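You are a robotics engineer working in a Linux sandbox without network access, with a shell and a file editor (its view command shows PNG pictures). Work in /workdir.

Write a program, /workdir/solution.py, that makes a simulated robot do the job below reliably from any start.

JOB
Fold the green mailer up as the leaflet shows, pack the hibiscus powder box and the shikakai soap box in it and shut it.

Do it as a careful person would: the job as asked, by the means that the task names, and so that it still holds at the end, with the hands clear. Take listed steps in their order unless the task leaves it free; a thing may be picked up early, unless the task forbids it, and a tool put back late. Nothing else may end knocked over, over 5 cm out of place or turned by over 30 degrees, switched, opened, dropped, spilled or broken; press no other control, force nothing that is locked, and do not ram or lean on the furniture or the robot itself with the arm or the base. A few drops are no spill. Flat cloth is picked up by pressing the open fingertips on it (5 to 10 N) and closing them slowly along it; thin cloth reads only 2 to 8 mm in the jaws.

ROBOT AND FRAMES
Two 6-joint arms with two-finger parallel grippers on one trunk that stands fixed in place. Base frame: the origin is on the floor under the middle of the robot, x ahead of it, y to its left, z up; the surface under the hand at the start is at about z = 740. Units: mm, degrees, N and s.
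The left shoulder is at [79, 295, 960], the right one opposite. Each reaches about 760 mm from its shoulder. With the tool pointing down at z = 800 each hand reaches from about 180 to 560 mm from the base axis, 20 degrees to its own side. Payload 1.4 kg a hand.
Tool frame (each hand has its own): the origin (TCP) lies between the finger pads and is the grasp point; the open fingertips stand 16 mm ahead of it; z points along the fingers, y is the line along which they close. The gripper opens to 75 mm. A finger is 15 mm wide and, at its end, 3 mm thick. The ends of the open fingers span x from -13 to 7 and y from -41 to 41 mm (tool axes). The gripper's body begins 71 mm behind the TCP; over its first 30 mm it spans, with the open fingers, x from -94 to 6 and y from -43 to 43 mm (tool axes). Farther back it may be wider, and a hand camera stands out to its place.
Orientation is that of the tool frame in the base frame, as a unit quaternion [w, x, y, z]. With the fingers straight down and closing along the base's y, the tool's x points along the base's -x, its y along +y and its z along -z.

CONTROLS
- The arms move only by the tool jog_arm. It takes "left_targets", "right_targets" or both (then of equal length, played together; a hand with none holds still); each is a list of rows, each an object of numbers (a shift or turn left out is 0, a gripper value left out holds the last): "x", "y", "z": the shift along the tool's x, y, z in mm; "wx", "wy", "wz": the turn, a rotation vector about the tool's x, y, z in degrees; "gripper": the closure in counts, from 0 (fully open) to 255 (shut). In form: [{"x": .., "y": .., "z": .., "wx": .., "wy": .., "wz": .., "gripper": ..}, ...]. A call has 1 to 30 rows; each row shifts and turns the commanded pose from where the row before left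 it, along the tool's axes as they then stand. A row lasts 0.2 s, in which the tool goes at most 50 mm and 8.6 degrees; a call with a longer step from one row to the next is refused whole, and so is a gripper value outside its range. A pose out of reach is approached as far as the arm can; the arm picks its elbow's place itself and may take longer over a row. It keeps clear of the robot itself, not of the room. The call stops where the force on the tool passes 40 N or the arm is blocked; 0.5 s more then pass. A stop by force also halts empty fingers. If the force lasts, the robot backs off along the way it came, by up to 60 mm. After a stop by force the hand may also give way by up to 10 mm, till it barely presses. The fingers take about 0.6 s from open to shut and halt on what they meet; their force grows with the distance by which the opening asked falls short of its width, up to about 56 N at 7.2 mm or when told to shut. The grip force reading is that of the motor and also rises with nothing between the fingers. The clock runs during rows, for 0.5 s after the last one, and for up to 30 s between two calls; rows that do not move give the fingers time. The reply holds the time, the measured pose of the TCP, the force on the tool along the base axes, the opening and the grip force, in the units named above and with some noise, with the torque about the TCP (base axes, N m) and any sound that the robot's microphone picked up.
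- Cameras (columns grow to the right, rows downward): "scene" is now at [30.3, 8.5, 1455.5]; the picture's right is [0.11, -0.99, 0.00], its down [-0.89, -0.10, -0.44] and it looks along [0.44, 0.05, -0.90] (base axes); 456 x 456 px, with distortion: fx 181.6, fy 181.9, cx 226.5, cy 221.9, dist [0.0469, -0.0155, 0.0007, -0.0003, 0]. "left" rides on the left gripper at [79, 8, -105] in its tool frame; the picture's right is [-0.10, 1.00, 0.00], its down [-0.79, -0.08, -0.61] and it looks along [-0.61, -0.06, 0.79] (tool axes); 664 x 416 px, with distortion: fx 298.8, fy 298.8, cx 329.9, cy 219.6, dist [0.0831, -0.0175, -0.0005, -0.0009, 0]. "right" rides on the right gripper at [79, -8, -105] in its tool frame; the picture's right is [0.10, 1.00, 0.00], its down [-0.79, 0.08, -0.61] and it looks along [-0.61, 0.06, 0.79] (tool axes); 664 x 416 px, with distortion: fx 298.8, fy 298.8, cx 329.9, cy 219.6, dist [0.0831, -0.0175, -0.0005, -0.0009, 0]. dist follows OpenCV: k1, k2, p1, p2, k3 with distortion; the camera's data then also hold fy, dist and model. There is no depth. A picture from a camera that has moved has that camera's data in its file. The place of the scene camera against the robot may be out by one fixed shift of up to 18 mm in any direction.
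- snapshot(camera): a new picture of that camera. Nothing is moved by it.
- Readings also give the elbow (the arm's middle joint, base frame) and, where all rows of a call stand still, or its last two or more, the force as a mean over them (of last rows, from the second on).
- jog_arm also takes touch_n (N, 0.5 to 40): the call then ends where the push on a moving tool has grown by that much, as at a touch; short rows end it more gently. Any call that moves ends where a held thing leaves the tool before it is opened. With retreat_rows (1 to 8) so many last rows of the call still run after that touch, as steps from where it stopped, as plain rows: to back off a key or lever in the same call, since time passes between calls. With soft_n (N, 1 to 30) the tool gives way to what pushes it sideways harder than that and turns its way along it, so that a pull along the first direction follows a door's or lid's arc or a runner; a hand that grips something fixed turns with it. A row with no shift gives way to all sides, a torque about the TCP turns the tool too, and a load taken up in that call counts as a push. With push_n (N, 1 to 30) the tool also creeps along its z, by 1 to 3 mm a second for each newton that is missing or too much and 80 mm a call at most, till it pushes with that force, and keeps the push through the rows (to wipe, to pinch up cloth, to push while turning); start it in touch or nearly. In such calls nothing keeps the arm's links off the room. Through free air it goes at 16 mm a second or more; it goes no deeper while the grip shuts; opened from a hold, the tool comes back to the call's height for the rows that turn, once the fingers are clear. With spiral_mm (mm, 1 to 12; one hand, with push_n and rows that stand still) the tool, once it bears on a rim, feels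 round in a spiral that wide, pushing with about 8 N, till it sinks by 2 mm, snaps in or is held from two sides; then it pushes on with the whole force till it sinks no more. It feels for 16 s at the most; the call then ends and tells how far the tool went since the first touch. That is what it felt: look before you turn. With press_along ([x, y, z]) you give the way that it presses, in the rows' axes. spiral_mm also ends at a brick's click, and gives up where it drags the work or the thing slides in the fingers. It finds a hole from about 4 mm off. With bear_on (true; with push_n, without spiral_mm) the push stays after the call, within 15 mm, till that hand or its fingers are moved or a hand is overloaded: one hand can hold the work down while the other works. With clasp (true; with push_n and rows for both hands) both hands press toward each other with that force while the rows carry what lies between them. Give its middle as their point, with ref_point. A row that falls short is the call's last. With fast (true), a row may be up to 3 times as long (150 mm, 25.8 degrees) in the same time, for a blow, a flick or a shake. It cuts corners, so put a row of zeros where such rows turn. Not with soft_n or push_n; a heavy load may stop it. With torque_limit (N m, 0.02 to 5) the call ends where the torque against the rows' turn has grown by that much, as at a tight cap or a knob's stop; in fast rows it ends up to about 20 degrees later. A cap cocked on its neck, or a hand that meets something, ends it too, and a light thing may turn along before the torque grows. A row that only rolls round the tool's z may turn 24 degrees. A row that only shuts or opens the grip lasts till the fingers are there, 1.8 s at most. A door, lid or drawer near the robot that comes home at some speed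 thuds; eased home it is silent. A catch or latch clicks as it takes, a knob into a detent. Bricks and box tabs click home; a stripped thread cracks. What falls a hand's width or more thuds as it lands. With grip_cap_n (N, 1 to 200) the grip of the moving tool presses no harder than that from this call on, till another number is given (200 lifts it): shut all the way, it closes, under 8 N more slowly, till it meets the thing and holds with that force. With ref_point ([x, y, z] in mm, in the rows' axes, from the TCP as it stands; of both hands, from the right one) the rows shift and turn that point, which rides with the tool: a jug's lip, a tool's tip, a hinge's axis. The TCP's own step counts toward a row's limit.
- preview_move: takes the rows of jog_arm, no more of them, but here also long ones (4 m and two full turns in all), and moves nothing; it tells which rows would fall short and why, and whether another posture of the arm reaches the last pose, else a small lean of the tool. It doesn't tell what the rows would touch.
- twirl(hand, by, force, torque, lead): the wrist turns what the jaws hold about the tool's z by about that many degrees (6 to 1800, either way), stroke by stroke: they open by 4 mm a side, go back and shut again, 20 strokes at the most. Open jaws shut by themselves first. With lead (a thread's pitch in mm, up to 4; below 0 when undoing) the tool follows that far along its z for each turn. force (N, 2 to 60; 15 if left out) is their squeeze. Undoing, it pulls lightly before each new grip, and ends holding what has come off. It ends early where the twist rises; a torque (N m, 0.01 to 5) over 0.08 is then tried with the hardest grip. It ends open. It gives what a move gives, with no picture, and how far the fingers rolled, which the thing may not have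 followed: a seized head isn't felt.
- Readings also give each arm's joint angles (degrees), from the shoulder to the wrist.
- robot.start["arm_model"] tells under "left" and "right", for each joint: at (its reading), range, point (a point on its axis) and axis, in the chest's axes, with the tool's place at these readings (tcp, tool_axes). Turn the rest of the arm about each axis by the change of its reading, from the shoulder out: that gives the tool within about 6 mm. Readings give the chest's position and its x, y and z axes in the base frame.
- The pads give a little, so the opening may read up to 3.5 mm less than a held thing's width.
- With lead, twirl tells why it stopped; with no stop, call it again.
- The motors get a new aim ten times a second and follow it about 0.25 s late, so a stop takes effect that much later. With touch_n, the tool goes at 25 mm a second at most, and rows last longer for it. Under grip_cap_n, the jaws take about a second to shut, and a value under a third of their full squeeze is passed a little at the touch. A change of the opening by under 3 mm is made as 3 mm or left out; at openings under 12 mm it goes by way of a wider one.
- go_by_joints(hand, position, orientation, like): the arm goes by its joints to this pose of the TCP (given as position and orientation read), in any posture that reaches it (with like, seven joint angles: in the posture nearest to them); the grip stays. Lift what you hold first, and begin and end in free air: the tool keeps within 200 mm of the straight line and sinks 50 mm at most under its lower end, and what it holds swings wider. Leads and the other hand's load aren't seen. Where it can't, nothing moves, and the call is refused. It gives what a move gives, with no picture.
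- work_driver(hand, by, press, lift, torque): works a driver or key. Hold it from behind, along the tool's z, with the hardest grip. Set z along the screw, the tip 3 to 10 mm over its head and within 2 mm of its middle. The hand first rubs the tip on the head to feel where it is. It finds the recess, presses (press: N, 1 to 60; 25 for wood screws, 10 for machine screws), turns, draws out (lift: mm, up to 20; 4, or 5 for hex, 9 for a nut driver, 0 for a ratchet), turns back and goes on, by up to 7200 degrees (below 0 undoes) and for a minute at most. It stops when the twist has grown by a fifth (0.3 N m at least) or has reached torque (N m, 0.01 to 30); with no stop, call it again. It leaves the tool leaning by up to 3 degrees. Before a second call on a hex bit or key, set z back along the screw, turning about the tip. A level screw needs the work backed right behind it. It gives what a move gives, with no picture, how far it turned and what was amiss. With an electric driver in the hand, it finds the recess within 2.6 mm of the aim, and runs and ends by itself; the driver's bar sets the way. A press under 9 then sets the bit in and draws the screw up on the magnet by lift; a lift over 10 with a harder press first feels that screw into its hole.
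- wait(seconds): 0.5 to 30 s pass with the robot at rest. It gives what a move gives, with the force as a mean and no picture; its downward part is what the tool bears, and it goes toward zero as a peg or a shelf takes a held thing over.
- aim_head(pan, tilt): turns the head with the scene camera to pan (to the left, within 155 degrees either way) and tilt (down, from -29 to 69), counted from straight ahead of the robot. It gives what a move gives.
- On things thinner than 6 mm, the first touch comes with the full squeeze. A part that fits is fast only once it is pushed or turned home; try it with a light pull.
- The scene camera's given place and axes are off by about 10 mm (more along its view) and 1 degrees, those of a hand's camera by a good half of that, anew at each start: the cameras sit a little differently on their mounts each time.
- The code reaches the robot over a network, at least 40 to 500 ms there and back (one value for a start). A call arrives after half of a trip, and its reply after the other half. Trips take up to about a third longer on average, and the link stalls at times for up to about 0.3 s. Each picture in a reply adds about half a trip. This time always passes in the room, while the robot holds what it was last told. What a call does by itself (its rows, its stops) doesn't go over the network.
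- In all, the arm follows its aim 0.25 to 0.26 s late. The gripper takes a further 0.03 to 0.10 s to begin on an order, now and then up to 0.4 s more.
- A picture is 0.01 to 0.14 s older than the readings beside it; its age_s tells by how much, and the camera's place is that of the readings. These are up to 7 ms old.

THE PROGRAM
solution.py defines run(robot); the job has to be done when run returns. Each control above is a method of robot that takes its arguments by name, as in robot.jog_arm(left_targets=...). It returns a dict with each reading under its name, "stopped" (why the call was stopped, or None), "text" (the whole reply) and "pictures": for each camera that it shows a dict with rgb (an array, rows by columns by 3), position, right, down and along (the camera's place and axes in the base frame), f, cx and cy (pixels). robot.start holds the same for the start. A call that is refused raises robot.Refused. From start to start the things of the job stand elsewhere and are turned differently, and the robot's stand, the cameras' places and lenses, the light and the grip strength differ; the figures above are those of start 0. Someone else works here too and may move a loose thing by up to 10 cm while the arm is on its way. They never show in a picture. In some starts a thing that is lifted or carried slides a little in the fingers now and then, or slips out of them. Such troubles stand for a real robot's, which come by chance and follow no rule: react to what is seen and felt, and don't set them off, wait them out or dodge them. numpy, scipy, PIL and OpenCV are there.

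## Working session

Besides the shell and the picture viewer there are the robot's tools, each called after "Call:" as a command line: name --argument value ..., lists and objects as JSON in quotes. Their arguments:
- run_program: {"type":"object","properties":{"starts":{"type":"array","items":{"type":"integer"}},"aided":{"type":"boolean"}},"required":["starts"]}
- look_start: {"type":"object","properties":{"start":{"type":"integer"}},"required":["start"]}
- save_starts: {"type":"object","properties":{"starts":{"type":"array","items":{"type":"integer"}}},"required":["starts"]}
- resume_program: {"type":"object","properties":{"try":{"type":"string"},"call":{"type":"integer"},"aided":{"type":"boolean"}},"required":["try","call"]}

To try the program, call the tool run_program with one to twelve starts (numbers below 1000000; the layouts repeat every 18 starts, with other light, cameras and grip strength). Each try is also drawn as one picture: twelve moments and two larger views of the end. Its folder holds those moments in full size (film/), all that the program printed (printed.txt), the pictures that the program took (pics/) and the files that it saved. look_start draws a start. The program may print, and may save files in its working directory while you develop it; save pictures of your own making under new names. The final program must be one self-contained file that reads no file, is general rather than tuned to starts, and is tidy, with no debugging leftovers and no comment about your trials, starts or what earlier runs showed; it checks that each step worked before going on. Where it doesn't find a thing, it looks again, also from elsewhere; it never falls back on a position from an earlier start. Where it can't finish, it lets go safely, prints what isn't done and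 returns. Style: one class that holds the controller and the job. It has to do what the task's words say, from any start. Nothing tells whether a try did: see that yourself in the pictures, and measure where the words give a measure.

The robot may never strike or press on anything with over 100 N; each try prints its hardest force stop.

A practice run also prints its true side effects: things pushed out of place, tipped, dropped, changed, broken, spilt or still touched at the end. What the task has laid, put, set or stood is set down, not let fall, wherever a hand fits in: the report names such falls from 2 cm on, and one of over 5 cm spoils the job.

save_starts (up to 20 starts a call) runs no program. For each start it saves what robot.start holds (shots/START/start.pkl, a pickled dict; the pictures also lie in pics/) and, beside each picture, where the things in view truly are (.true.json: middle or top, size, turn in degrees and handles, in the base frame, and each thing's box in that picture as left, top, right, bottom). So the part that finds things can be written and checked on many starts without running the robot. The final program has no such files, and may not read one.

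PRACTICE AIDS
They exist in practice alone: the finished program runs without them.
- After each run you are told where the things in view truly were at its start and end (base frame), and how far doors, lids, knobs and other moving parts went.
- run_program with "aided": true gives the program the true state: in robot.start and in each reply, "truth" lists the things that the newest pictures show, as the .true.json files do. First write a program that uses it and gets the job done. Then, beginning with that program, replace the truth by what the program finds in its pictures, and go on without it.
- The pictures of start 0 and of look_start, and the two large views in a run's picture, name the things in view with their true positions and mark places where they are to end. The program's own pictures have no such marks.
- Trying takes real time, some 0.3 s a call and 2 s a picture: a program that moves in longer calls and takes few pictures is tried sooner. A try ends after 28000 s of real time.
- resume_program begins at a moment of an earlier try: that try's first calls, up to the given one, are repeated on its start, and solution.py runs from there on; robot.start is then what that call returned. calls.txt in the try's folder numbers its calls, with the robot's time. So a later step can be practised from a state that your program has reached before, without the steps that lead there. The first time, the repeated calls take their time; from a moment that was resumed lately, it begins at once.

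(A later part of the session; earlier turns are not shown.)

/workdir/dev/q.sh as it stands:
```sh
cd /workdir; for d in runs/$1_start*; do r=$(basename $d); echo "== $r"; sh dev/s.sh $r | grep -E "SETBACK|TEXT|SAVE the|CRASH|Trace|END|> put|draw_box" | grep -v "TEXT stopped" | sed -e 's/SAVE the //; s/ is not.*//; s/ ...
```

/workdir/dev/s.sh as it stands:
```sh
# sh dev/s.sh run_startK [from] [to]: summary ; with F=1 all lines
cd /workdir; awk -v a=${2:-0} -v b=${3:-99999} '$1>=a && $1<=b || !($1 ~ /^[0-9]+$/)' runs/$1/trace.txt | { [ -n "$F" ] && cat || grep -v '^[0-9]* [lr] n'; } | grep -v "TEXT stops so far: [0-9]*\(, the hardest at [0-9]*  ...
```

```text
truly, at the start (base frame, mm): green mailer middle [475.0, -77.0, 741.0], turned 177.0 degrees; hibiscus powder box middle [591.0, 160.0, 749.0], turned 160.0 degrees; green mailer inside top [474.0, -81.0, 743.0], turned 177.0 degrees; shikakai soap box middle [363.0, 224.0, 749.0], turned 93.0 degrees; green mailer right wall top middle [315.0, -68.0, 741.0], turned to 0.0 degrees (shut 90.0, open 0.0); green mailer right back ear middle [355.0, -157.0, 741.0], turned to 0.0 degrees (shut 90.0, open 0.0); green mailer right inner wall middle [281.0, -66.0, 741.0], turned to 0.0 degrees (shut 90.0, open 0.0); green mailer right outer wall middle [350.0, -70.0, 741.0], turned to -0.0 degrees (shut 90.0, open 0.0); green mailer right front ear middle [365.0, 16.0, 741.0], turned to -0.0 degrees (shut 90.0, open 0.0); green mailer right lid wing middle [360.0, -246.0, 741.0], turned to 0.0 degrees (shut 90.0, open 0.0); green mailer back wall middle [470.0, -165.0, 741.0], turned to -0.0 degrees (shut 90.0, open 0.0); green mailer lid middle [465.0, -251.0, 741.0], turned to -0.0 degrees (shut 90.0, open 0.0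); green mailer front wall middle [479.0, 11.0, 741.0], turned to 0.0 degrees (shut 90.0, open 0.0); green mailer tuck flap middle [460.0, -334.0, 741.0], turned to -0.0 degrees (shut 90.0, open 0.0); green mailer left back ear middle [585.0, -170.0, 741.0], turned to 0.0 degrees (shut 90.0, open 0.0); green mailer left outer wall middle [599.0, -84.0, 741.0], turned to -0.0 degrees (shut 90.0, open 0.0)
truly, at the end (base frame, mm): green mailer right front ear middle [459.0, -133.0, 772.0], turned to 89.5 degrees (shut 90.0, open 0.0); green mailer right wall top middle [489.0, -123.0, 805.0], turned to 80.5 degrees (shut 90.0, open 0.0); green mailer left wall top middle [430.0, 47.0, 805.0], turned to 81.0 degrees (shut 90.0, open 0.0); green mailer front wall middle [405.0, -57.0, 773.0], turned to 89.2 degrees (shut 90.0, open 0.0); green mailer tuck flap middle [408.0, -56.0, 772.0], turned to 88.4 degrees (shut 90.0, open 0.0); green mailer right lid wing middle [487.0, -114.0, 779.0], turned to 92.9 degrees (shut 90.0, open 0.0); green mailer right outer wall middle [490.0, -126.0, 773.0], turned to 89.6 degrees (shut 90.0, open 0.0); green mailer right inner wall middle [487.0, -120.0, 775.0], turned to 98.8 degrees (shut 90.0, open 0.0); green mailer left outer wall middle [428.0, 50.0, 773.0], turned to 89.6 degrees (shut 90.0, open 0.0); green mailer left inner wall middle [431.0, 44.0, 775.0], turned to 98.3 degrees (shut 90.0, open 0.0); green mailer left lid wing middle [434.0, 38.0, 779.0], turned to 94.0 degrees (shut 90.0, open 0.0); green mailer lid middle [459.0, -38.0, 802.0], turned to 91.2 degrees (shut 90.0, open 0.0); folded uniform shorts middle [378.0, -617.0, 763.0], turned -90.0 degrees
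truly, parts that move: green mailer right wall top turns from 90 (shut) to 0 (open) degrees: 0 at the start, -2.5 to 98.6 on the way, 80.5 at the end; green mailer right back ear turns from 90 (shut) to 0 (open) degrees: 0 at the start, -19.9 to 145.4 on the way, 89.5 at the end; green mailer right inner wall turns from 90 (shut) to 0 (open) degrees: 0 at the start, 0 to 110.9 on the way, 98.8 at the end; green mailer right outer wall turns from 90 (shut) to 0 (open) degrees: -0 at the start, -0.1 to 90.5 on the way, 89.6 at the end; green mailer right front ear turns from 90 (shut) to 0 (open) degrees: -0 at the start, -20.7 to 157.2 on the way, 89.5 at the end; green mailer right lid wing turns from 90 (shut) to 0 (open) degrees: 0 at the start, 0 to 155.4 on the way, 92.9 at the end; green mailer back wall turns from 90 (shut) to 0 (open) degrees: -0 at the start, -0.1 to 91.2 on the way, 91.2 at the end; green mailer lid turns from 90 (shut) to 0 (open) degrees: -0 at the start, -2.2 to 91.2 on the way, 91.2 at the end

start 278: the program ran to its end; ended at 2280 s after 910 calls; force stops 0; side effects: none; picture: runs/103_start278/film.png
truly, at the start (base frame, mm): green mailer middle [321.0, -131.0, 741.0], turned -169.0 degrees; hibiscus powder box middle [611.0, 100.0, 749.0], turned -8.0 degrees; green mailer inside top [321.0, -135.0, 743.0], turned -169.0 degrees; shikakai soap box middle [449.0, 91.0, 749.0], turned -59.0 degrees; green mailer back wall middle [337.0, -218.0, 741.0], turned to -0.0 degrees (shut 90.0, open 0.0); green mailer left back ear middle [450.0, -194.0, 741.0], turned to 0.0 degrees (shut 90.0, open 0.0); green mailer left outer wall middle [443.0, -107.0, 741.0], turned to -0.0 degrees (shut 90.0, open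 0.0); green mailer lid middle [354.0, -302.0, 741.0], turned to -0.0 degrees (shut 90.0, open 0.0); green mailer front wall middle [304.0, -45.0, 741.0], turned to 0.0 degrees (shut 90.0, open 0.0); green mailer left wall top middle [477.0, -100.0, 741.0], turned to 0.0 degrees (shut 90.0, open 0.0); green mailer right back ear middle [224.0, -238.0, 741.0], turned to 0.0 degrees (shut 90.0, open 0.0); green mailer left lid wing middle [457.0, -282.0, 741.0], turned to 0.0 degrees (shut 90.0, open 0.0); green mailer right outer wall middle [198.0, -155.0, 741.0], turned to -0.0 degrees (shut 90.0, open 0.0); green mailer left front ear middle [417.0, -24.0, 741.0], turned to -0.0 degrees (shut 90.0, open 0.0); green mailer left inner wall middle [511.0, -94.0, 741.0], turned to 0.0 degrees (shut 90.0, open 0.0); green mailer right lid wing middle [251.0, -323.0, 741.0], turned to 0.0 degrees (shut 90.0, open 0.0)
truly, at the end (base frame, mm): green mailer right wall top middle [458.0, -123.0, 805.0], turned to 81.7 degrees (shut 90.0, open 0.0); green mailer right front ear middle [428.0, -134.0, 772.0], turned to 89.5 degrees (shut 90.0, open 0.0); green mailer left wall top middle [398.0, 47.0, 805.0], turned to 83.0 degrees (shut 90.0, open 0.0); green mailer front wall middle [374.0, -57.0, 773.0], turned to 89.2 degrees (shut 90.0, open 0.0); green mailer tuck flap middle [377.0, -56.0, 772.0], turned to 88.4 degrees (shut 90.0, open 0.0); green mailer right lid wing middle [456.0, -115.0, 779.0], turned to 91.6 degrees (shut 90.0, open 0.0); green mailer right outer wall middle [459.0, -126.0, 773.0], turned to 89.6 degrees (shut 90.0, open 0.0); green mailer right inner wall middle [457.0, -120.0, 775.0], turned to 97.6 degrees (shut 90.0, open 0.0); green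 mailer left outer wall middle [397.0, 50.0, 773.0], turned to 89.6 degrees (shut 90.0, open 0.0); green mailer left inner wall middle [399.0, 43.0, 774.0], turned to 96.3 degrees (shut 90.0, open 0.0); green mailer lid middle [428.0, -38.0, 802.0], turned to 91.2 degrees (shut 90.0, open 0.0); green mailer left lid wing middle [402.0, 38.0, 779.0], turned to 92.4 degrees (shut 90.0, open 0.0); mailer leaflet middle [541.0, -482.0, 873.0], turned -132.0 degrees; uniform shorts middle [122.0, -619.0, 767.0], its own corners (two of the hem, then the upper outer ends) [[149.0, -641.0, 746.0], [159.0, -648.0, 753.0], [91.0, -671.0, 745.0], [43.0, -564.0, 747.0]], the middle of its top edge [8.0, -647.0, 749.0], 34% lying open; green mailer back wall middle [480.0, -20.0, 773.0], turned to 91.2 degrees (shut 90.0, open 0.0)
truly, parts that move: green mailer back wall turns from 90 (shut) to 0 (open) degrees: -0 at the start, -0.3 to 92.4 on the way, 91.2 at the end; green mailer left back ear turns from 90 (shut) to 0 (open) degrees: 0 at the start, -16.7 to 146.1 on the way, 89.5 at the end; green mailer left outer wall turns from 90 (shut) to 0 (open) degrees: -0 at the start, -0.1 to 90.4 on the way, 89.6 at the end; green mailer lid turns from 90 (shut) to 0 (open) degrees: -0 at the start, -2.2 to 91.3 on the way, 91.2 at the end; green mailer front wall turns from 90 (shut) to 0 (open) degrees: 0 at the start, 0 to 145.4 on the way, 89.2 at the end; green mailer left wall top turns from 90 (shut) to 0 (open) degrees: 0 at the start, -2.8 to 99.2 on the way, 83 at the end; green mailer right back ear turns from 90 (shut) to 0 (open) degrees: 0 at the start, -16.7 to 144.3 on the way, 89.5 at the end; green mailer left lid wing turns from 90 (shut) to 0 (open) degrees: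 0 at the start, -2.5 to 154.6 on the way, 92.4 at the end

start 256: the program ran to its end; ended at 1909 s after 823 calls; force stops 0; side effects: none; picture: runs/103_start256/film.png
truly, at the start (base frame, mm): green mailer middle [387.0, -168.0, 741.0], turned 95.0 degrees; hibiscus powder box middle [606.0, 119.0, 749.0], turned 63.0 degrees; green mailer inside top [383.0, -168.0, 743.0], turned 95.0 degrees; shikakai soap box middle [569.0, -11.0, 749.0], turned 15.0 degrees; green mailer back wall middle [299.0, -175.0, 741.0], turned to -0.0 degrees (shut 90.0, open 0.0); green mailer left back ear middle [310.0, -289.0, 741.0], turned to 0.0 degrees (shut 90.0, open 0.0); green mailer left outer wall middle [397.0, -292.0, 741.0], turned to -0.0 degrees (shut 90.0, open 0.0); green mailer lid middle [213.0, -182.0, 741.0], turned to -0.0 degrees (shut 90.0, open 0.0); green mailer front wall middle [475.0, -161.0, 741.0], turned to 0.0 degrees (shut 90.0, open 0.0); green mailer left wall top middle [400.0, -327.0, 741.0], turned to 0.0 degrees (shut 90.0, open 0.0); green mailer left lid wing middle [222.0, -287.0, 741.0], turned to 0.0 degrees (shut 90.0, open 0.0); green mailer right back ear middle [292.0, -60.0, 741.0], turned to 0.0 degrees (shut 90.0, open 0.0); green mailer left front ear middle [483.0, -275.0, 741.0], turned to -0.0 degrees (shut 90.0, open 0.0); green mailer right outer wall middle [377.0, -43.0, 741.0], turned to -0.0 degrees (shut 90.0, open 0.0); green mailer left inner wall middle [403.0, -361.0, 741.0], turned to 0.0 degrees (shut 90.0, open 0.0); green mailer right lid wing middle [205.0, -77.0, 741.0], turned to 0.0 degrees (shut 90.0, open 0.0)
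truly, at the end (base frame, mm): green mailer left wall top middle [486.0, 123.0, 805.0], turned to 80.4 degrees (shut 90.0, open 0.0); green mailer right wall top middle [420.0, -45.0, 805.0], turned to 81.1 degrees (shut 90.0, open 0.0); green mailer front wall middle [400.0, 60.0, 773.0], turned to 89.2 degrees (shut 90.0, open 0.0); green mailer tuck flap middle [403.0, 59.0, 772.0], turned to 88.4 degrees (shut 90.0, open 0.0); green mailer left lid wing middle [484.0, 115.0, 779.0], turned to 90.5 degrees (shut 90.0, open 0.0); green mailer left outer wall middle [488.0, 126.0, 773.0], turned to 89.6 degrees (shut 90.0, open 0.0); green mailer left inner wall middle [485.0, 120.0, 775.0], turned to 98.8 degrees (shut 90.0, open 0.0); green mailer right outer wall middle [419.0, -48.0, 773.0], turned to 89.6 degrees (shut 90.0, open 0.0); green mailer right inner wall middle [421.0, -41.0, 775.0], turned to 98.1 degrees (shut 90.0, open 0.0); green mailer lid middle [453.0, 39.0, 802.0], turned to 91.2 degrees (shut 90.0, open 0.0); green mailer right lid wing middle [424.0, -37.0, 779.0], turned to 91.4 degrees (shut 90.0, open 0.0); folded uniform shorts middle [-28.0, -492.0, 763.0], turned -135.0 degrees; uniform shorts middle [193.0, -619.0, 767.0], its own corners (two of the hem, then the upper outer ends) [[220.0, -641.0, 746.0], [230.0, -648.0, 753.0], [161.0, -671.0, 745.0], [114.0, -564.0, 747.0]], the middle of its top edge [79.0, -647.0, 749.0], 34% lying open; folded uniform shorts middle [-43.0, -489.0, 747.0], turned -136.0 degrees; washing tray middle [182.0, -628.0, 762.0], turned -135.0 degrees
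truly, parts that move: green mailer back wall turns from 90 (shut) to 0 (open) degrees: -0 at the start, -0.1 to 92.4 on the way, 91.2 at the end; green mailer left back ear turns from 90 (shut) to 0 (open) degrees: 0 at the start, -18.9 to 147.8 on the way, 89.5 at the end; green mailer left outer wall turns from 90 (shut) to 0 (open) degrees: -0 at the start, -0.1 to 90.4 on the way, 89.6 at the end; green mailer lid turns from 90 (shut) to 0 (open) degrees: -0 at the start, -1.9 to 91.2 on the way, 91.2 at the end; green mailer front wall turns from 90 (shut) to 0 (open) degrees: 0 at the start, 0 to 145.3 on the way, 89.2 at the end; green mailer left wall top turns from 90 (shut) to 0 (open) degrees: 0 at the start, -2.2 to 99.2 on the way, 80.4 at the end; green mailer left lid wing turns from 90 (shut) to 0 (open) degrees: 0 at the start, 0 to 153.4 on the way, 90.5 at the end; green mailer right back ear turns from 90 (shut) to 0 (open) degrees: 0 at the start, -18.9 to 148.4 on the way, 89.5 at the end

start 216: the program ran to its end; ended at 1965 s after 833 calls; force stops 0; side effects: none; picture: runs/103_start216/film.png
truly, at the start (base frame, mm): green mailer middle [368.0, -145.0, 741.0], turned -59.0 degrees; hibiscus powder box middle [463.0, 191.0, 749.0], turned -136.0 degrees; green mailer inside top [371.0, -143.0, 743.0], turned -59.0 degrees; shikakai soap box middle [360.0, 300.0, 749.0], turned -36.0 degrees; green mailer left outer wall middle [304.0, -38.0, 741.0], turned to -0.0 degrees (shut 90.0, open 0.0); green mailer left front ear middle [235.0, -91.0, 741.0], turned to -0.0 degrees (shut 90.0, open 0.0); green mailer front wall middle [292.0, -190.0, 741.0], turned to 0.0 degrees (shut 90.0, open 0.0); green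 mailer left wall top middle [286.0, -8.0, 741.0], turned to 0.0 degrees (shut 90.0, open 0.0); green mailer left inner wall middle [269.0, 22.0, 741.0], turned to 0.0 degrees (shut 90.0, open 0.0); green mailer left back ear middle [384.0, -2.0, 741.0], turned to 0.0 degrees (shut 90.0, open 0.0); green mailer back wall middle [444.0, -101.0, 741.0], turned to -0.0 degrees (shut 90.0, open 0.0); green mailer left lid wing middle [465.0, 34.0, 741.0], turned to 0.0 degrees (shut 90.0, open 0.0); green mailer right front ear middle [352.0, -288.0, 741.0], turned to -0.0 degrees (shut 90.0, open 0.0); green mailer right outer wall middle [431.0, -253.0, 741.0], turned to -0.0 degrees (shut 90.0, open 0.0); green mailer right back ear middle [501.0, -200.0, 741.0], turned to 0.0 degrees (shut 90.0, open 0.0); green mailer lid middle [518.0, -57.0, 741.0], turned to -0.0 degrees (shut 90.0, open 0.0)
truly, at the end (base frame, mm): green mailer middle [448.0, -44.0, 741.0], turned -70.0 degrees; green mailer right front ear middle [449.0, -139.0, 772.0], turned to 89.5 degrees (shut 90.0, open 0.0); green mailer right wall top middle [479.0, -128.0, 805.0], turned to 78.6 degrees (shut 90.0, open 0.0); green mailer left wall top middle [417.0, 41.0, 805.0], turned to 81.1 degrees (shut 90.0, open 0.0); green mailer front wall middle [395.0, -63.0, 773.0], turned to 89.2 degrees (shut 90.0, open 0.0); green mailer tuck flap middle [397.0, -62.0, 772.0], turned to 88.4 degrees (shut 90.0, open 0.0); green mailer right lid wing middle [477.0, -119.0, 779.0], turned to 92.4 degrees (shut 90.0, open 0.0); green mailer right outer wall middle [480.0, -131.0, 773.0], turned to 89.7 degrees (shut 90.0, open 0.0); green mailer right inner wall middle [478.0, -125.0, 775.0], turned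 to 100.6 degrees (shut 90.0, open 0.0); green mailer left outer wall middle [416.0, 44.0, 773.0], turned to 89.6 degrees (shut 90.0, open 0.0); green mailer lid middle [448.0, -43.0, 802.0], turned to 91.2 degrees (shut 90.0, open 0.0); green mailer left inner wall middle [418.0, 38.0, 775.0], turned to 98.1 degrees (shut 90.0, open 0.0); green mailer left lid wing middle [421.0, 32.0, 779.0], turned to 94.2 degrees (shut 90.0, open 0.0); folded uniform shorts middle [328.0, -617.0, 763.0], turned -90.0 degrees; folded uniform shorts middle [316.0, -626.0, 747.0], turned -91.0 degrees
truly, parts that move: green mailer left outer wall turns from 90 (shut) to 0 (open) degrees: -0 at the start, -0.1 to 90.4 on the way, 89.6 at the end; green mailer left front ear turns from 90 (shut) to 0 (open) degrees: -0 at the start, -20.7 to 160.8 on the way, 89.5 at the end; green mailer front wall turns from 90 (shut) to 0 (open) degrees: 0 at the start, 0 to 145.4 on the way, 89.2 at the end; green mailer left wall top turns from 90 (shut) to 0 (open) degrees: 0 at the start, -2.4 to 99.2 on the way, 81.1 at the end; green mailer left inner wall turns from 90 (shut) to 0 (open) degrees: 0 at the start, 0 to 105.4 on the way, 98.1 at the end; green mailer left back ear turns from 90 (shut) to 0 (open) degrees: 0 at the start, -16.6 to 141.9 on the way, 89.5 at the end; green mailer back wall turns from 90 (shut) to 0 (open) degrees: -0 at the start, -0.1 to 92.4 on the way, 91.2 at the end; green mailer left lid wing turns from 90 (shut) to 0 (open) degrees: 0 at the start, -1.5 to 157.5 on the way, 94.2 at the end

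start 277: the program ran to its end; ended at 2807 s after 1136 calls; force stops 1, the hardest at 40 N; side effects: none; picture: runs/103_start277/film.png
truly, at the start (base frame, mm): green mailer middle [287.0, -96.0, 741.0], turned -145.0 degrees; hibiscus powder box middle [584.0, -135.0, 749.0], turned 93.0 degrees; green mailer inside top [289.0, -99.0, 743.0], turned -145.0 degrees; shikakai soap box middle [493.0, 98.0, 749.0], turned -2.0 degrees; green mailer back wall middle [337.0, -168.0, 741.0], turned to -0.0 degrees (shut 90.0, open 0.0); green mailer lid middle [387.0, -239.0, 741.0], turned to -0.0 degrees (shut 90.0, open 0.0); green mailer right back ear middle [243.0, -233.0, 741.0], turned to 0.0 degrees (shut 90.0, open 0.0); green mailer right lid wing middle [301.0, -299.0, 741.0], turned to 0.0 degrees (shut 90.0, open 0.0); green mailer left back ear middle [431.0, -101.0, 741.0], turned to 0.0 degrees (shut 90.0, open 0.0); green mailer left lid wing middle [473.0, -178.0, 741.0], turned to 0.0 degrees (shut 90.0, open 0.0); green mailer tuck flap middle [435.0, -306.0, 741.0], turned to -0.0 degrees (shut 90.0, open 0.0); green mailer right outer wall middle [184.0, -168.0, 741.0], turned to -0.0 degrees (shut 90.0, open 0.0); green mailer left outer wall middle [389.0, -24.0, 741.0], turned to -0.0 degrees (shut 90.0, open 0.0); green mailer front wall middle [236.0, -24.0, 741.0], turned to 0.0 degrees (shut 90.0, open 0.0); green mailer left wall top middle [417.0, -4.0, 741.0], turned to 0.0 degrees (shut 90.0, open 0.0); green mailer left inner wall middle [445.0, 16.0, 741.0], turned to 0.0 degrees (shut 90.0, open 0.0)
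truly, at the end (base frame, mm): green mailer left wall top middle [484.0, 123.0, 805.0], turned to 81.6 degrees (shut 90.0, open 0.0); green mailer right wall top middle [426.0, -47.0, 805.0], turned to 79.3 degrees (shut 90.0, open 0.0); green mailer front wall middle [401.0, 56.0, 773.0], turned to 89.4 degrees (shut 90.0, open 0.0); green mailer tuck flap middle [404.0, 55.0, 772.0], turned to 88.3 degrees (shut 90.0, open 0.0); green mailer left outer wall middle [485.0, 127.0, 773.0], turned to 89.6 degrees (shut 90.0, open 0.0); green mailer left inner wall middle [483.0, 120.0, 775.0], turned to 97.7 degrees (shut 90.0, open 0.0); green mailer right outer wall middle [425.0, -50.0, 773.0], turned to 89.7 degrees (shut 90.0, open 0.0); green mailer right inner wall middle [427.0, -44.0, 775.0], turned to 100.0 degrees (shut 90.0, open 0.0); green mailer right lid wing middle [430.0, -39.0, 779.0], turned to 92.2 degrees (shut 90.0, open 0.0); green mailer lid middle [455.0, 38.0, 802.0], turned to 91.3 degrees (shut 90.0, open 0.0); mailer leaflet middle [598.0, -427.0, 873.0], turned -134.0 degrees
truly, parts that move: green mailer back wall turns from 90 (shut) to 0 (open) degrees: -0 at the start, -0.2 to 92.4 on the way, 91 at the end; green mailer lid turns from 90 (shut) to 0 (open) degrees: -0 at the start, -1.4 to 91.4 on the way, 91.3 at the end; green mailer right back ear turns from 90 (shut) to 0 (open) degrees: 0 at the start, -17.9 to 138.8 on the way, 89.5 at the end; green mailer right lid wing turns from 90 (shut) to 0 (open) degrees: 0 at the start, 0 to 154.3 on the way, 92.2 at the end; green mailer left back ear turns from 90 (shut) to 0 (open) degrees: 0 at the start, -17.9 to 146.3 on the way, 89.5 at the end; green mailer left lid wing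 turns from 90 (shut) to 0 (open) degrees: 0 at the start, -2.4 to 155.2 on the way, 92.8 at the end; green mailer tuck flap turns from 90 (shut) to 0 (open) degrees: -0 at the start, -0 to 139.7 on the way, 88.3 at the end; green mailer right outer wall turns from 90 (shut) to 0 (open) degrees: -0 at the start, -0.1 to 90.4 on the way, 89.7 at the end

start 262: the program ran to its end; ended at 2145 s after 865 calls; force stops 1, the hardest at 40 N; side effects: none; picture: runs/103_start262/film.png
truly, at the start (base frame, mm): green mailer middle [458.0, -79.0, 741.0], turned -144.0 degrees; hibiscus powder box middle [381.0, 92.0, 749.0], turned 30.0 degrees; green mailer inside top [460.0, -82.0, 743.0], turned -144.0 degrees; shikakai soap box middle [479.0, 154.0, 749.0], turned 81.0 degrees; folded uniform shorts middle [378.0, -617.0, 763.0], turned -90.0 degrees; folded uniform shorts middle [366.0, -627.0, 747.0], turned -91.0 degrees; green mailer front wall middle [406.0, -8.0, 741.0], turned to 0.0 degrees (shut 90.0, open 0.0); green mailer left front ear middle [500.0, 59.0, 741.0], turned to -0.0 degrees (shut 90.0, open 0.0); green mailer right front ear middle [314.0, -77.0, 741.0], turned to -0.0 degrees (shut 90.0, open 0.0); green mailer left outer wall middle [559.0, -5.0, 741.0], turned to -0.0 degrees (shut 90.0, open 0.0); uniform shorts middle [624.0, -551.0, 767.0], its own corners (two of the hem, then the upper outer ends) [[659.0, -548.0, 746.0], [671.0, -545.0, 753.0], [639.0, -610.0, 745.0], [529.0, -568.0, 747.0]], the middle of its top edge [564.0, -652.0, 749.0], 34% lying open; green mailer left wall top middle [587.0, 15.0, 741.0], turned to 0.0 degrees (shut 90.0, open 0.0); green mailer right lid wing middle [476.0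, -282.0, 741.0], turned to 0.0 degrees (shut 90.0, open 0.0); washing tray middle [623.0, -565.0, 762.0], turned -90.0 degrees; green mailer left inner wall middle [615.0, 35.0, 741.0], turned to 0.0 degrees (shut 90.0, open 0.0); green mailer right outer wall middle [357.0, -153.0, 741.0], turned to -0.0 degrees (shut 90.0, open 0.0)
truly, at the end (base frame, mm): green mailer middle [447.0, 18.0, 741.0], turned -109.0 degrees; green mailer right wall top middle [417.0, -67.0, 805.0], turned to 76.2 degrees (shut 90.0, open 0.0); green mailer left wall top middle [477.0, 103.0, 805.0], turned to 80.7 degrees (shut 90.0, open 0.0); green mailer right outer wall middle [416.0, -71.0, 773.0], turned to 89.7 degrees (shut 90.0, open 0.0); green mailer right inner wall middle [419.0, -64.0, 775.0], turned to 102.9 degrees (shut 90.0, open 0.0); green mailer right lid wing middle [421.0, -59.0, 779.0], turned to 91.9 degrees (shut 90.0, open 0.0); green mailer front wall middle [393.0, 36.0, 773.0], turned to 89.3 degrees (shut 90.0, open 0.0); green mailer tuck flap middle [396.0, 35.0, 772.0], turned to 88.3 degrees (shut 90.0, open 0.0); green mailer left lid wing middle [475.0, 94.0, 779.0], turned to 91.5 degrees (shut 90.0, open 0.0); green mailer left outer wall middle [478.0, 106.0, 773.0], turned to 89.6 degrees (shut 90.0, open 0.0); green mailer left inner wall middle [476.0, 99.0, 775.0], turned to 98.6 degrees (shut 90.0, open 0.0); green mailer lid middle [448.0, 18.0, 802.0], turned to 91.3 degrees (shut 90.0, open 0.0); folded uniform shorts middle [378.0, -617.0, 763.0], turned -90.0 degrees
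truly, parts that move: green mailer front wall turns from 90 (shut) to 0 (open) degrees: 0 at the start, 0 to 146.5 on the way, 89.3 at the end; green mailer left front ear turns from 90 (shut) to 0 (open) degrees: -0 at the start, -23.5 to 154.5 on the way, 89.5 at the end; green mailer right front ear turns from 90 (shut) to 0 (open) degrees: -0 at the start, -23.5 to 159.3 on the way, 89.5 at the end; green mailer left outer wall turns from 90 (shut) to 0 (open) degrees: -0 at the start, -0.1 to 90.4 on the way, 89.6 at the end; green mailer left wall top turns from 90 (shut) to 0 (open) degrees: 0 at the start, -2.4 to 99.2 on the way, 80.7 at the end; green mailer right lid wing turns from 90 (shut) to 0 (open) degrees: 0 at the start, -0.1 to 155.7 on the way, 91.9 at the end; green mailer left inner wall turns from 90 (shut) to 0 (open) degrees: 0 at the start, 0 to 106.1 on the way, 98.6 at the end; green mailer right outer wall turns from 90 (shut) to 0 (open) degrees: -0 at the start, -0.3 to 90.5 on the way, 89.7 at the end

start 248: the program ran to its end; ended at 1877 s after 795 calls; force stops 0; side effects: none; picture: runs/103_start248/film.png
truly, at the start (base frame, mm): green mailer middle [435.0, -46.0, 741.0], turned -114.0 degrees; hibiscus powder box middle [675.0, 173.0, 749.0], turned -32.0 degrees; green mailer inside top [438.0, -47.0, 743.0], turned -114.0 degrees; shikakai soap box middle [438.0, 260.0, 749.0], turned 25.0 degrees; folded uniform shorts middle [428.0, -567.0, 763.0], turned -90.0 degrees; folded uniform shorts middle [416.0, -577.0, 747.0], turned -91.0 degrees; green mailer left front ear middle [401.0, 94.0, 741.0], turned to -0.0 degrees (shut 90.0, open 0.0); green mailer left inner wall middle [512.0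, 132.0, 741.0], turned to 0.0 degrees (shut 90.0, open 0.0); green mailer left wall top middle [499.0, 101.0, 741.0], turned to 0.0 degrees (shut 90.0, open 0.0); green mailer left outer wall middle [485.0, 69.0, 741.0], turned to -0.0 degrees (shut 90.0, open 0.0); green mailer front wall middle [354.0, -11.0, 741.0], turned to 0.0 degrees (shut 90.0, open 0.0); green mailer left back ear middle [560.0, 25.0, 741.0], turned to 0.0 degrees (shut 90.0, open 0.0); green mailer right inner wall middle [357.0, -224.0, 741.0], turned to 0.0 degrees (shut 90.0, open 0.0); green mailer right wall top middle [371.0, -192.0, 741.0], turned to 0.0 degrees (shut 90.0, open 0.0); green mailer right front ear middle [309.0, -116.0, 741.0], turned to -0.0 degrees (shut 90.0, open 0.0); uniform shorts middle [674.0, -501.0, 767.0], its own corners (two of the hem, then the upper outer ends) [[709.0, -498.0, 746.0], [721.0, -495.0, 753.0], [689.0, -560.0, 745.0], [579.0, -518.0, 747.0]], the middle of its top edge [614.0, -602.0, 749.0], 34% lying open
truly, at the end (base frame, mm): green mailer right wall top middle [406.0, -80.0, 805.0], turned to 78.9 degrees (shut 90.0, open 0.0); green mailer right outer wall middle [404.0, -83.0, 773.0], turned to 89.7 degrees (shut 90.0, open 0.0); green mailer right inner wall middle [407.0, -77.0, 775.0], turned to 100.4 degrees (shut 90.0, open 0.0); green mailer right lid wing middle [411.0, -72.0, 779.0], turned to 92.8 degrees (shut 90.0, open 0.0); green mailer left wall top middle [486.0, 81.0, 805.0], turned to 81.2 degrees (shut 90.0, open 0.0); green mailer front wall middle [395.0, 26.0, 773.0], turned to 89.2 degrees (shut 90.0, open 0.0); green mailer tuck flap middle [398.0, 25.0, 772.0], turned to 88.4 degrees (shut 90.0, open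 0.0); green mailer left lid wing middle [483.0, 72.0, 779.0], turned to 93.9 degrees (shut 90.0, open 0.0); green mailer left outer wall middle [488.0, 84.0, 773.0], turned to 89.6 degrees (shut 90.0, open 0.0); green mailer left inner wall middle [484.0, 78.0, 775.0], turned to 98.1 degrees (shut 90.0, open 0.0); green mailer lid middle [446.0, 1.0, 802.0], turned to 91.2 degrees (shut 90.0, open 0.0); folded uniform shorts middle [428.0, -567.0, 763.0], turned -90.0 degrees; folded uniform shorts middle [416.0, -577.0, 747.0], turned -91.0 degrees
truly, parts that move: green mailer left front ear turns from 90 (shut) to 0 (open) degrees: -0 at the start, -19.5 to 162.5 on the way, 89.5 at the end; green mailer left inner wall turns from 90 (shut) to 0 (open) degrees: 0 at the start, 0 to 106.4 on the way, 98.1 at the end; green mailer left wall top turns from 90 (shut) to 0 (open) degrees: 0 at the start, -2.8 to 99.3 on the way, 81.2 at the end; green mailer left outer wall turns from 90 (shut) to 0 (open) degrees: -0 at the start, -0.1 to 90.4 on the way, 89.6 at the end; green mailer front wall turns from 90 (shut) to 0 (open) degrees: 0 at the start, 0 to 145 on the way, 89.2 at the end; green mailer left back ear turns from 90 (shut) to 0 (open) degrees: 0 at the start, -17.3 to 144.8 on the way, 89.5 at the end; green mailer right inner wall turns from 90 (shut) to 0 (open) degrees: 0 at the start, 0 to 107.5 on the way, 100.4 at the end; green mailer right wall top turns from 90 (shut) to 0 (open) degrees: 0 at the start, -2.2 to 88.8 on the way, 78.9 at the end
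```

```bash
cd /workdir; sh dev/q.sh 103; sh dev/s.sh 103_start251 680 930 | cut -c1-200
```

```text
== 103_start120
40 front wall;53 SETBACK the shikakai;142 > put right shikakai 340,-400,-40;229 lid;272 back wall;292 > draw_box hibiscus;305 > draw_box hibiscus;326 > put right hibiscus 240,-480,-100;385 right ears;436 left ears;488 right side;580 left side;619 SETBACK stopped in row 7 (left hand): the held thing left the tool;698 hibiscus;730 shikakai;759 right wing;822 left wing;885 lid;974 END real1726;
== 103_start124
40 front wall;53 > put left hibiscus 620,100,-20;132 lid;175 back wall;190 > put left hibiscus 640,0,-40;248 right ears;261 > put left shikakai 620,140,20;318 left ears;369 right side;460 left side;545 hibiscus;577 > put left hibiscus 260,-20,-100;613 shikakai;644 right wing;706 left wing;769 lid;843 SETBACK stopped in row 6 (left hand): the held thing left the tool;860 END real1519;
== 103_start216
40 front wall;120 lid;164 back wall;176 > put left hibiscus 580,300,0;193 > put left shikakai 460,340,80;264 right ears;314 left ears;364 right side;455 left side;543 hibiscus;588 shikakai;601 SETBACK stopped in row 4 (left hand): the held thing left the tool;643 right wing;688 left wing;745 lid;833 END real1508;
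== 103_start248
40 front wall;131 lid;160 back wall;175 > put left hibiscus 660,220,0;194 > put left shikakai 560,320,-100;250 right ears;301 left ears;353 right side;432 left side;522 hibiscus;567 shikakai;598 right wing;659 left wing;704 lid;771 SETBACK stopped in row 1 (right hand): the held thing left the tool;779 SETBACK stopped in row 8 (right hand): the held thing left the tool;795 END real1461;
== 103_start249
40 front wall;53 > put left shikakai 620,140,0;229 lid;272 back wall;277 > draw_box hibiscus;300 > put right hibiscus 480,200,60;318 > put left shikakai 600,180,20;379 right ears;392 > put left hibiscus 600,60,-20;449 left ears;502 right side;574 SETBACK stopped in row 9 (right hand): the held thing left the tool;630 left side;714 hibiscus;760 shikakai;790 right wing;851 left wing;913 lid;988 SETBACK stopped in row 8 (left hand): the held thing left the tool;1004 END real1631;
== 103_start251
40 front wall;102 lid;130 back wall;144 > put left hibiscus 620,240,0;163 > put left shikakai 520,320,0;220 right ears;272 left ears;321 right side;414 left side;496 hibiscus;542 shikakai;571 right wing;618 left wing;677 lid;883 TEXT right hand out of reach, approached as far as the arm can: row 18 (row 18: the arm would meet the oth;883 SETBACK a move fell short;884 TEXT right hand out of reach, approached as far as the arm can: row 8 (row 8: the arm would meet the other;884 SETBACK a move fell short;885 TEXT right hand out of reach, approached as far as the arm can: row 8 (row 8: the arm would meet the other;885 SETBACK a move fell short;886 TEXT right hand out of reach, approached as far as the arm can: row 8 (row 8: the arm would meet the other;886 SETBACK a move fell short;895 SETBACK there is no room to work;903 SETBACK there is no room to work;912 SETBACK there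 is no room to work;924 END real1645;
== 103_start256
40 front wall;103 lid;146 back wall;151 > draw_box hibiscus;171 > put right hibiscus 700,-180,0;191 > put left shikakai 600,180,-20;252 right ears;302 left ears;353 right side;445 left side;532 hibiscus;567 > put right hibiscus 260,-200,100;609 shikakai;639 right wing;686 left wing;733 lid;823 END real1469;
== 103_start262
40 front wall;53 > put left hibiscus 560,300,-20;109 lid;151 back wall;206 right ears;254 left ears;268 SETBACK the fingers came down on the shikakai;330 right side;425 left side;476 SETBACK stopped in row 8 (left hand): the force on the tool passed its limit at 40 N ;545 SETBACK the side wall;598 hibiscus;641 shikakai;671 right wing;732 left wing;777 lid;865 END real1618;
== 103_start269
40 front wall;105 lid;134 back wall;147 > put left hibiscus 620,240,-20;166 > put left shikakai 520,320,-20;227 right ears;279 left ears;330 right side;417 left side;504 hibiscus;550 shikakai;580 right wing;628 left wing;673 lid;762 END real1457;
== 103_start271
40 front wall;89 TEXT right hand out of reach, approached as far as the arm can: row 1 (row 1: the arm can't take that pose ;113 lid;149 SETBACK stopped in row 2 (right hand): the arm was blocked (hand on something outside);157 back wall;171 > put left shikakai 580,280,-60;225 right ears;276 left ears;313 right side;405 left side;490 hibiscus;534 shikakai;565 right wing;624 left wing;683 lid;775 END real1454;
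== 103_start277
40 front wall;44 > draw_box hibiscus;66 > put right hibiscus 620,-160,40;84 > put left shikakai 580,200,40;182 > put left shikakai 600,200,40;333 TEXT right hand out of reach, approached as far as the arm can: row 1 (row 1: the arm can't take that pose;357 lid;401 back wall;417 > put right hibiscus 480,180,20;475 right ears;490 > put right hibiscus 620,-120,40;581 left ears;636 right side;729 left side;782 SETBACK stopped in row 9 (left hand): the force on the tool passed its limit at 40 N ;862 hibiscus;891 shikakai;922 right wing;981 left wing;1042 lid;1119 SETBACK stopped in row 7 (right hand): the held thing left the tool;1136 END real1940;
== 103_start278
40 front wall;53 > put left shikakai 540,240,60;209 lid;252 back wall;266 > put left hibiscus 620,140,0;343 right ears;397 left ears;453 right side;544 left side;627 hibiscus;672 shikakai;701 right wing;763 left wing;822 lid;910 END real1656;
693 LOOK 0.83 4s 466,-17,292 mv-3.5,-2.3,-0.3 f=89 b=89 [R] wR=92 [L] wL=93
693 PREP lid is not shu 466,-17,292 -1 left leeway 14 20s
693 SAVE prepared t1680 real1304
694 > hold_front
706 LOOK 0.62 7s 469,-18,292 mv4.3,-3.2,0.2 f=91 b=89 [R] wR=91 [L] wL=94
706 > crease_flap tuck
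720 LOOK 0.78 9s 469,-19,292 mv6.1,-3.2,-0.2 f=89 b=89 tuck=43 [R] wR=92 oL=87/90 tL=82 iL=98 beL=90 feL=90 wL=94
726 LOOK 0.72 5s 469,-18,292 mv4.3,-2.9,0.2 f=89 b=89 tuck=45 [R] wR=93 oL=89 tL=82 iL=98 beL=90 feL=90 wL=93
726 > squeeze_flap tuck
762 LOOK 0.86 6s 395,49,279 mv0.8,-1.3,0.0 f=91 b=90 lid=30 tuck=96/100 [R] wR=92 oL=89 tL=82 iL=98 beL=90 feL=90 wL=93
763 COURSE 395,49,279 -> 440,80,292 cost 4 togo 23
763 > carry
763 > drag
763 PREP lid is not shu 395,49,279 1 right leeway 7 17s
763 SAVE prepared t1843 real1437
764 > squeeze_flap tuck
800 LOOK 0.75 4s 410,44,281 mv-2.1,-2.8,-0.1 f=91 b=91 lid=52 tuck=103/100 [R] wR=93 [L] wL=93
801 PREP lid is not shu 410,44,281 1 right leeway 6 1s
801 SAVE prepared t1951 real1498
802 > squeeze_flap tuck
838 LOOK 0.84 4s 431,47,286 mv-2.9,-3.0,-0.3 f=91 b=91 lid=52 tuck=100 oR=93/90 tR=82 iR=98 beR=90 feR=90 wR=92 [L] wL=94
839 PREP lid is not shu 431,47,286 1 right leeway 9 1s
839 SAVE prepared t2043 real1552
840 > squeeze_flap tuck
883 TEXT right hand out of reach, approached as far as the arm can: row 18 (row 18: the arm would meet the other arm; short by 11.0 mm and 1.0 degrees)
883 SETBACK a move fell short
883 > recover
884 TEXT right hand out of reach, approached as far as the arm can: row 8 (row 8: the arm would meet the other arm; short by 10.0 mm and 0.0 degrees)
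884 SETBACK a move fell short
885 TEXT right hand out of reach, approached as far as the arm can: row 8 (row 8: the arm would meet the other arm; short by 10.0 mm and 0.0 degrees)
885 SETBACK a move fell short
886 TEXT right hand out of reach, approached as far as the arm can: row 8 (row 8: the arm would meet the other arm; short by 10.0 mm and 0.0 degrees)
886 SETBACK a move fell short
894 LOOK 0.77 6s 519,79,320 mv-4.4,-1.2,0.1 f=90 b=89 lid=48 tuck=100 oR=89 tR=82 iR=98 beR=90 feR=90 wR=92 oL=89 tL=82 iL=98 beL=90 feL=90 wL=94
895 SETBACK there is no room to work
895 > recover
902 LOOK 0.82 4s 517,80,320 mv-2.6,-0.4,0.0 f=90 b=88 lid=49 tuck=100 [R] wR=92 oL=89 tL=82 iL=98 beL=90 feL=90 wL=92
903 SETBACK there is no room to work
903 > recover
911 LOOK 0.78 3s 518,79,320 mv-3.4,-0.5,0.4 f=90 b=89 lid=48 tuck=100 [R] wR=93 [L] wL=94
912 SETBACK there is no room to work
912 > recover
921 LOOK 0.72 5s 519,79,320 mv-4.6,-0.9,0.2 f=90 b=89 lid=47 tuck=100 [R] wR=93/91 oL=89 tL=82 iL=98 beL=90 feL=90 wL=92
921 > recover
924 END real1645
```

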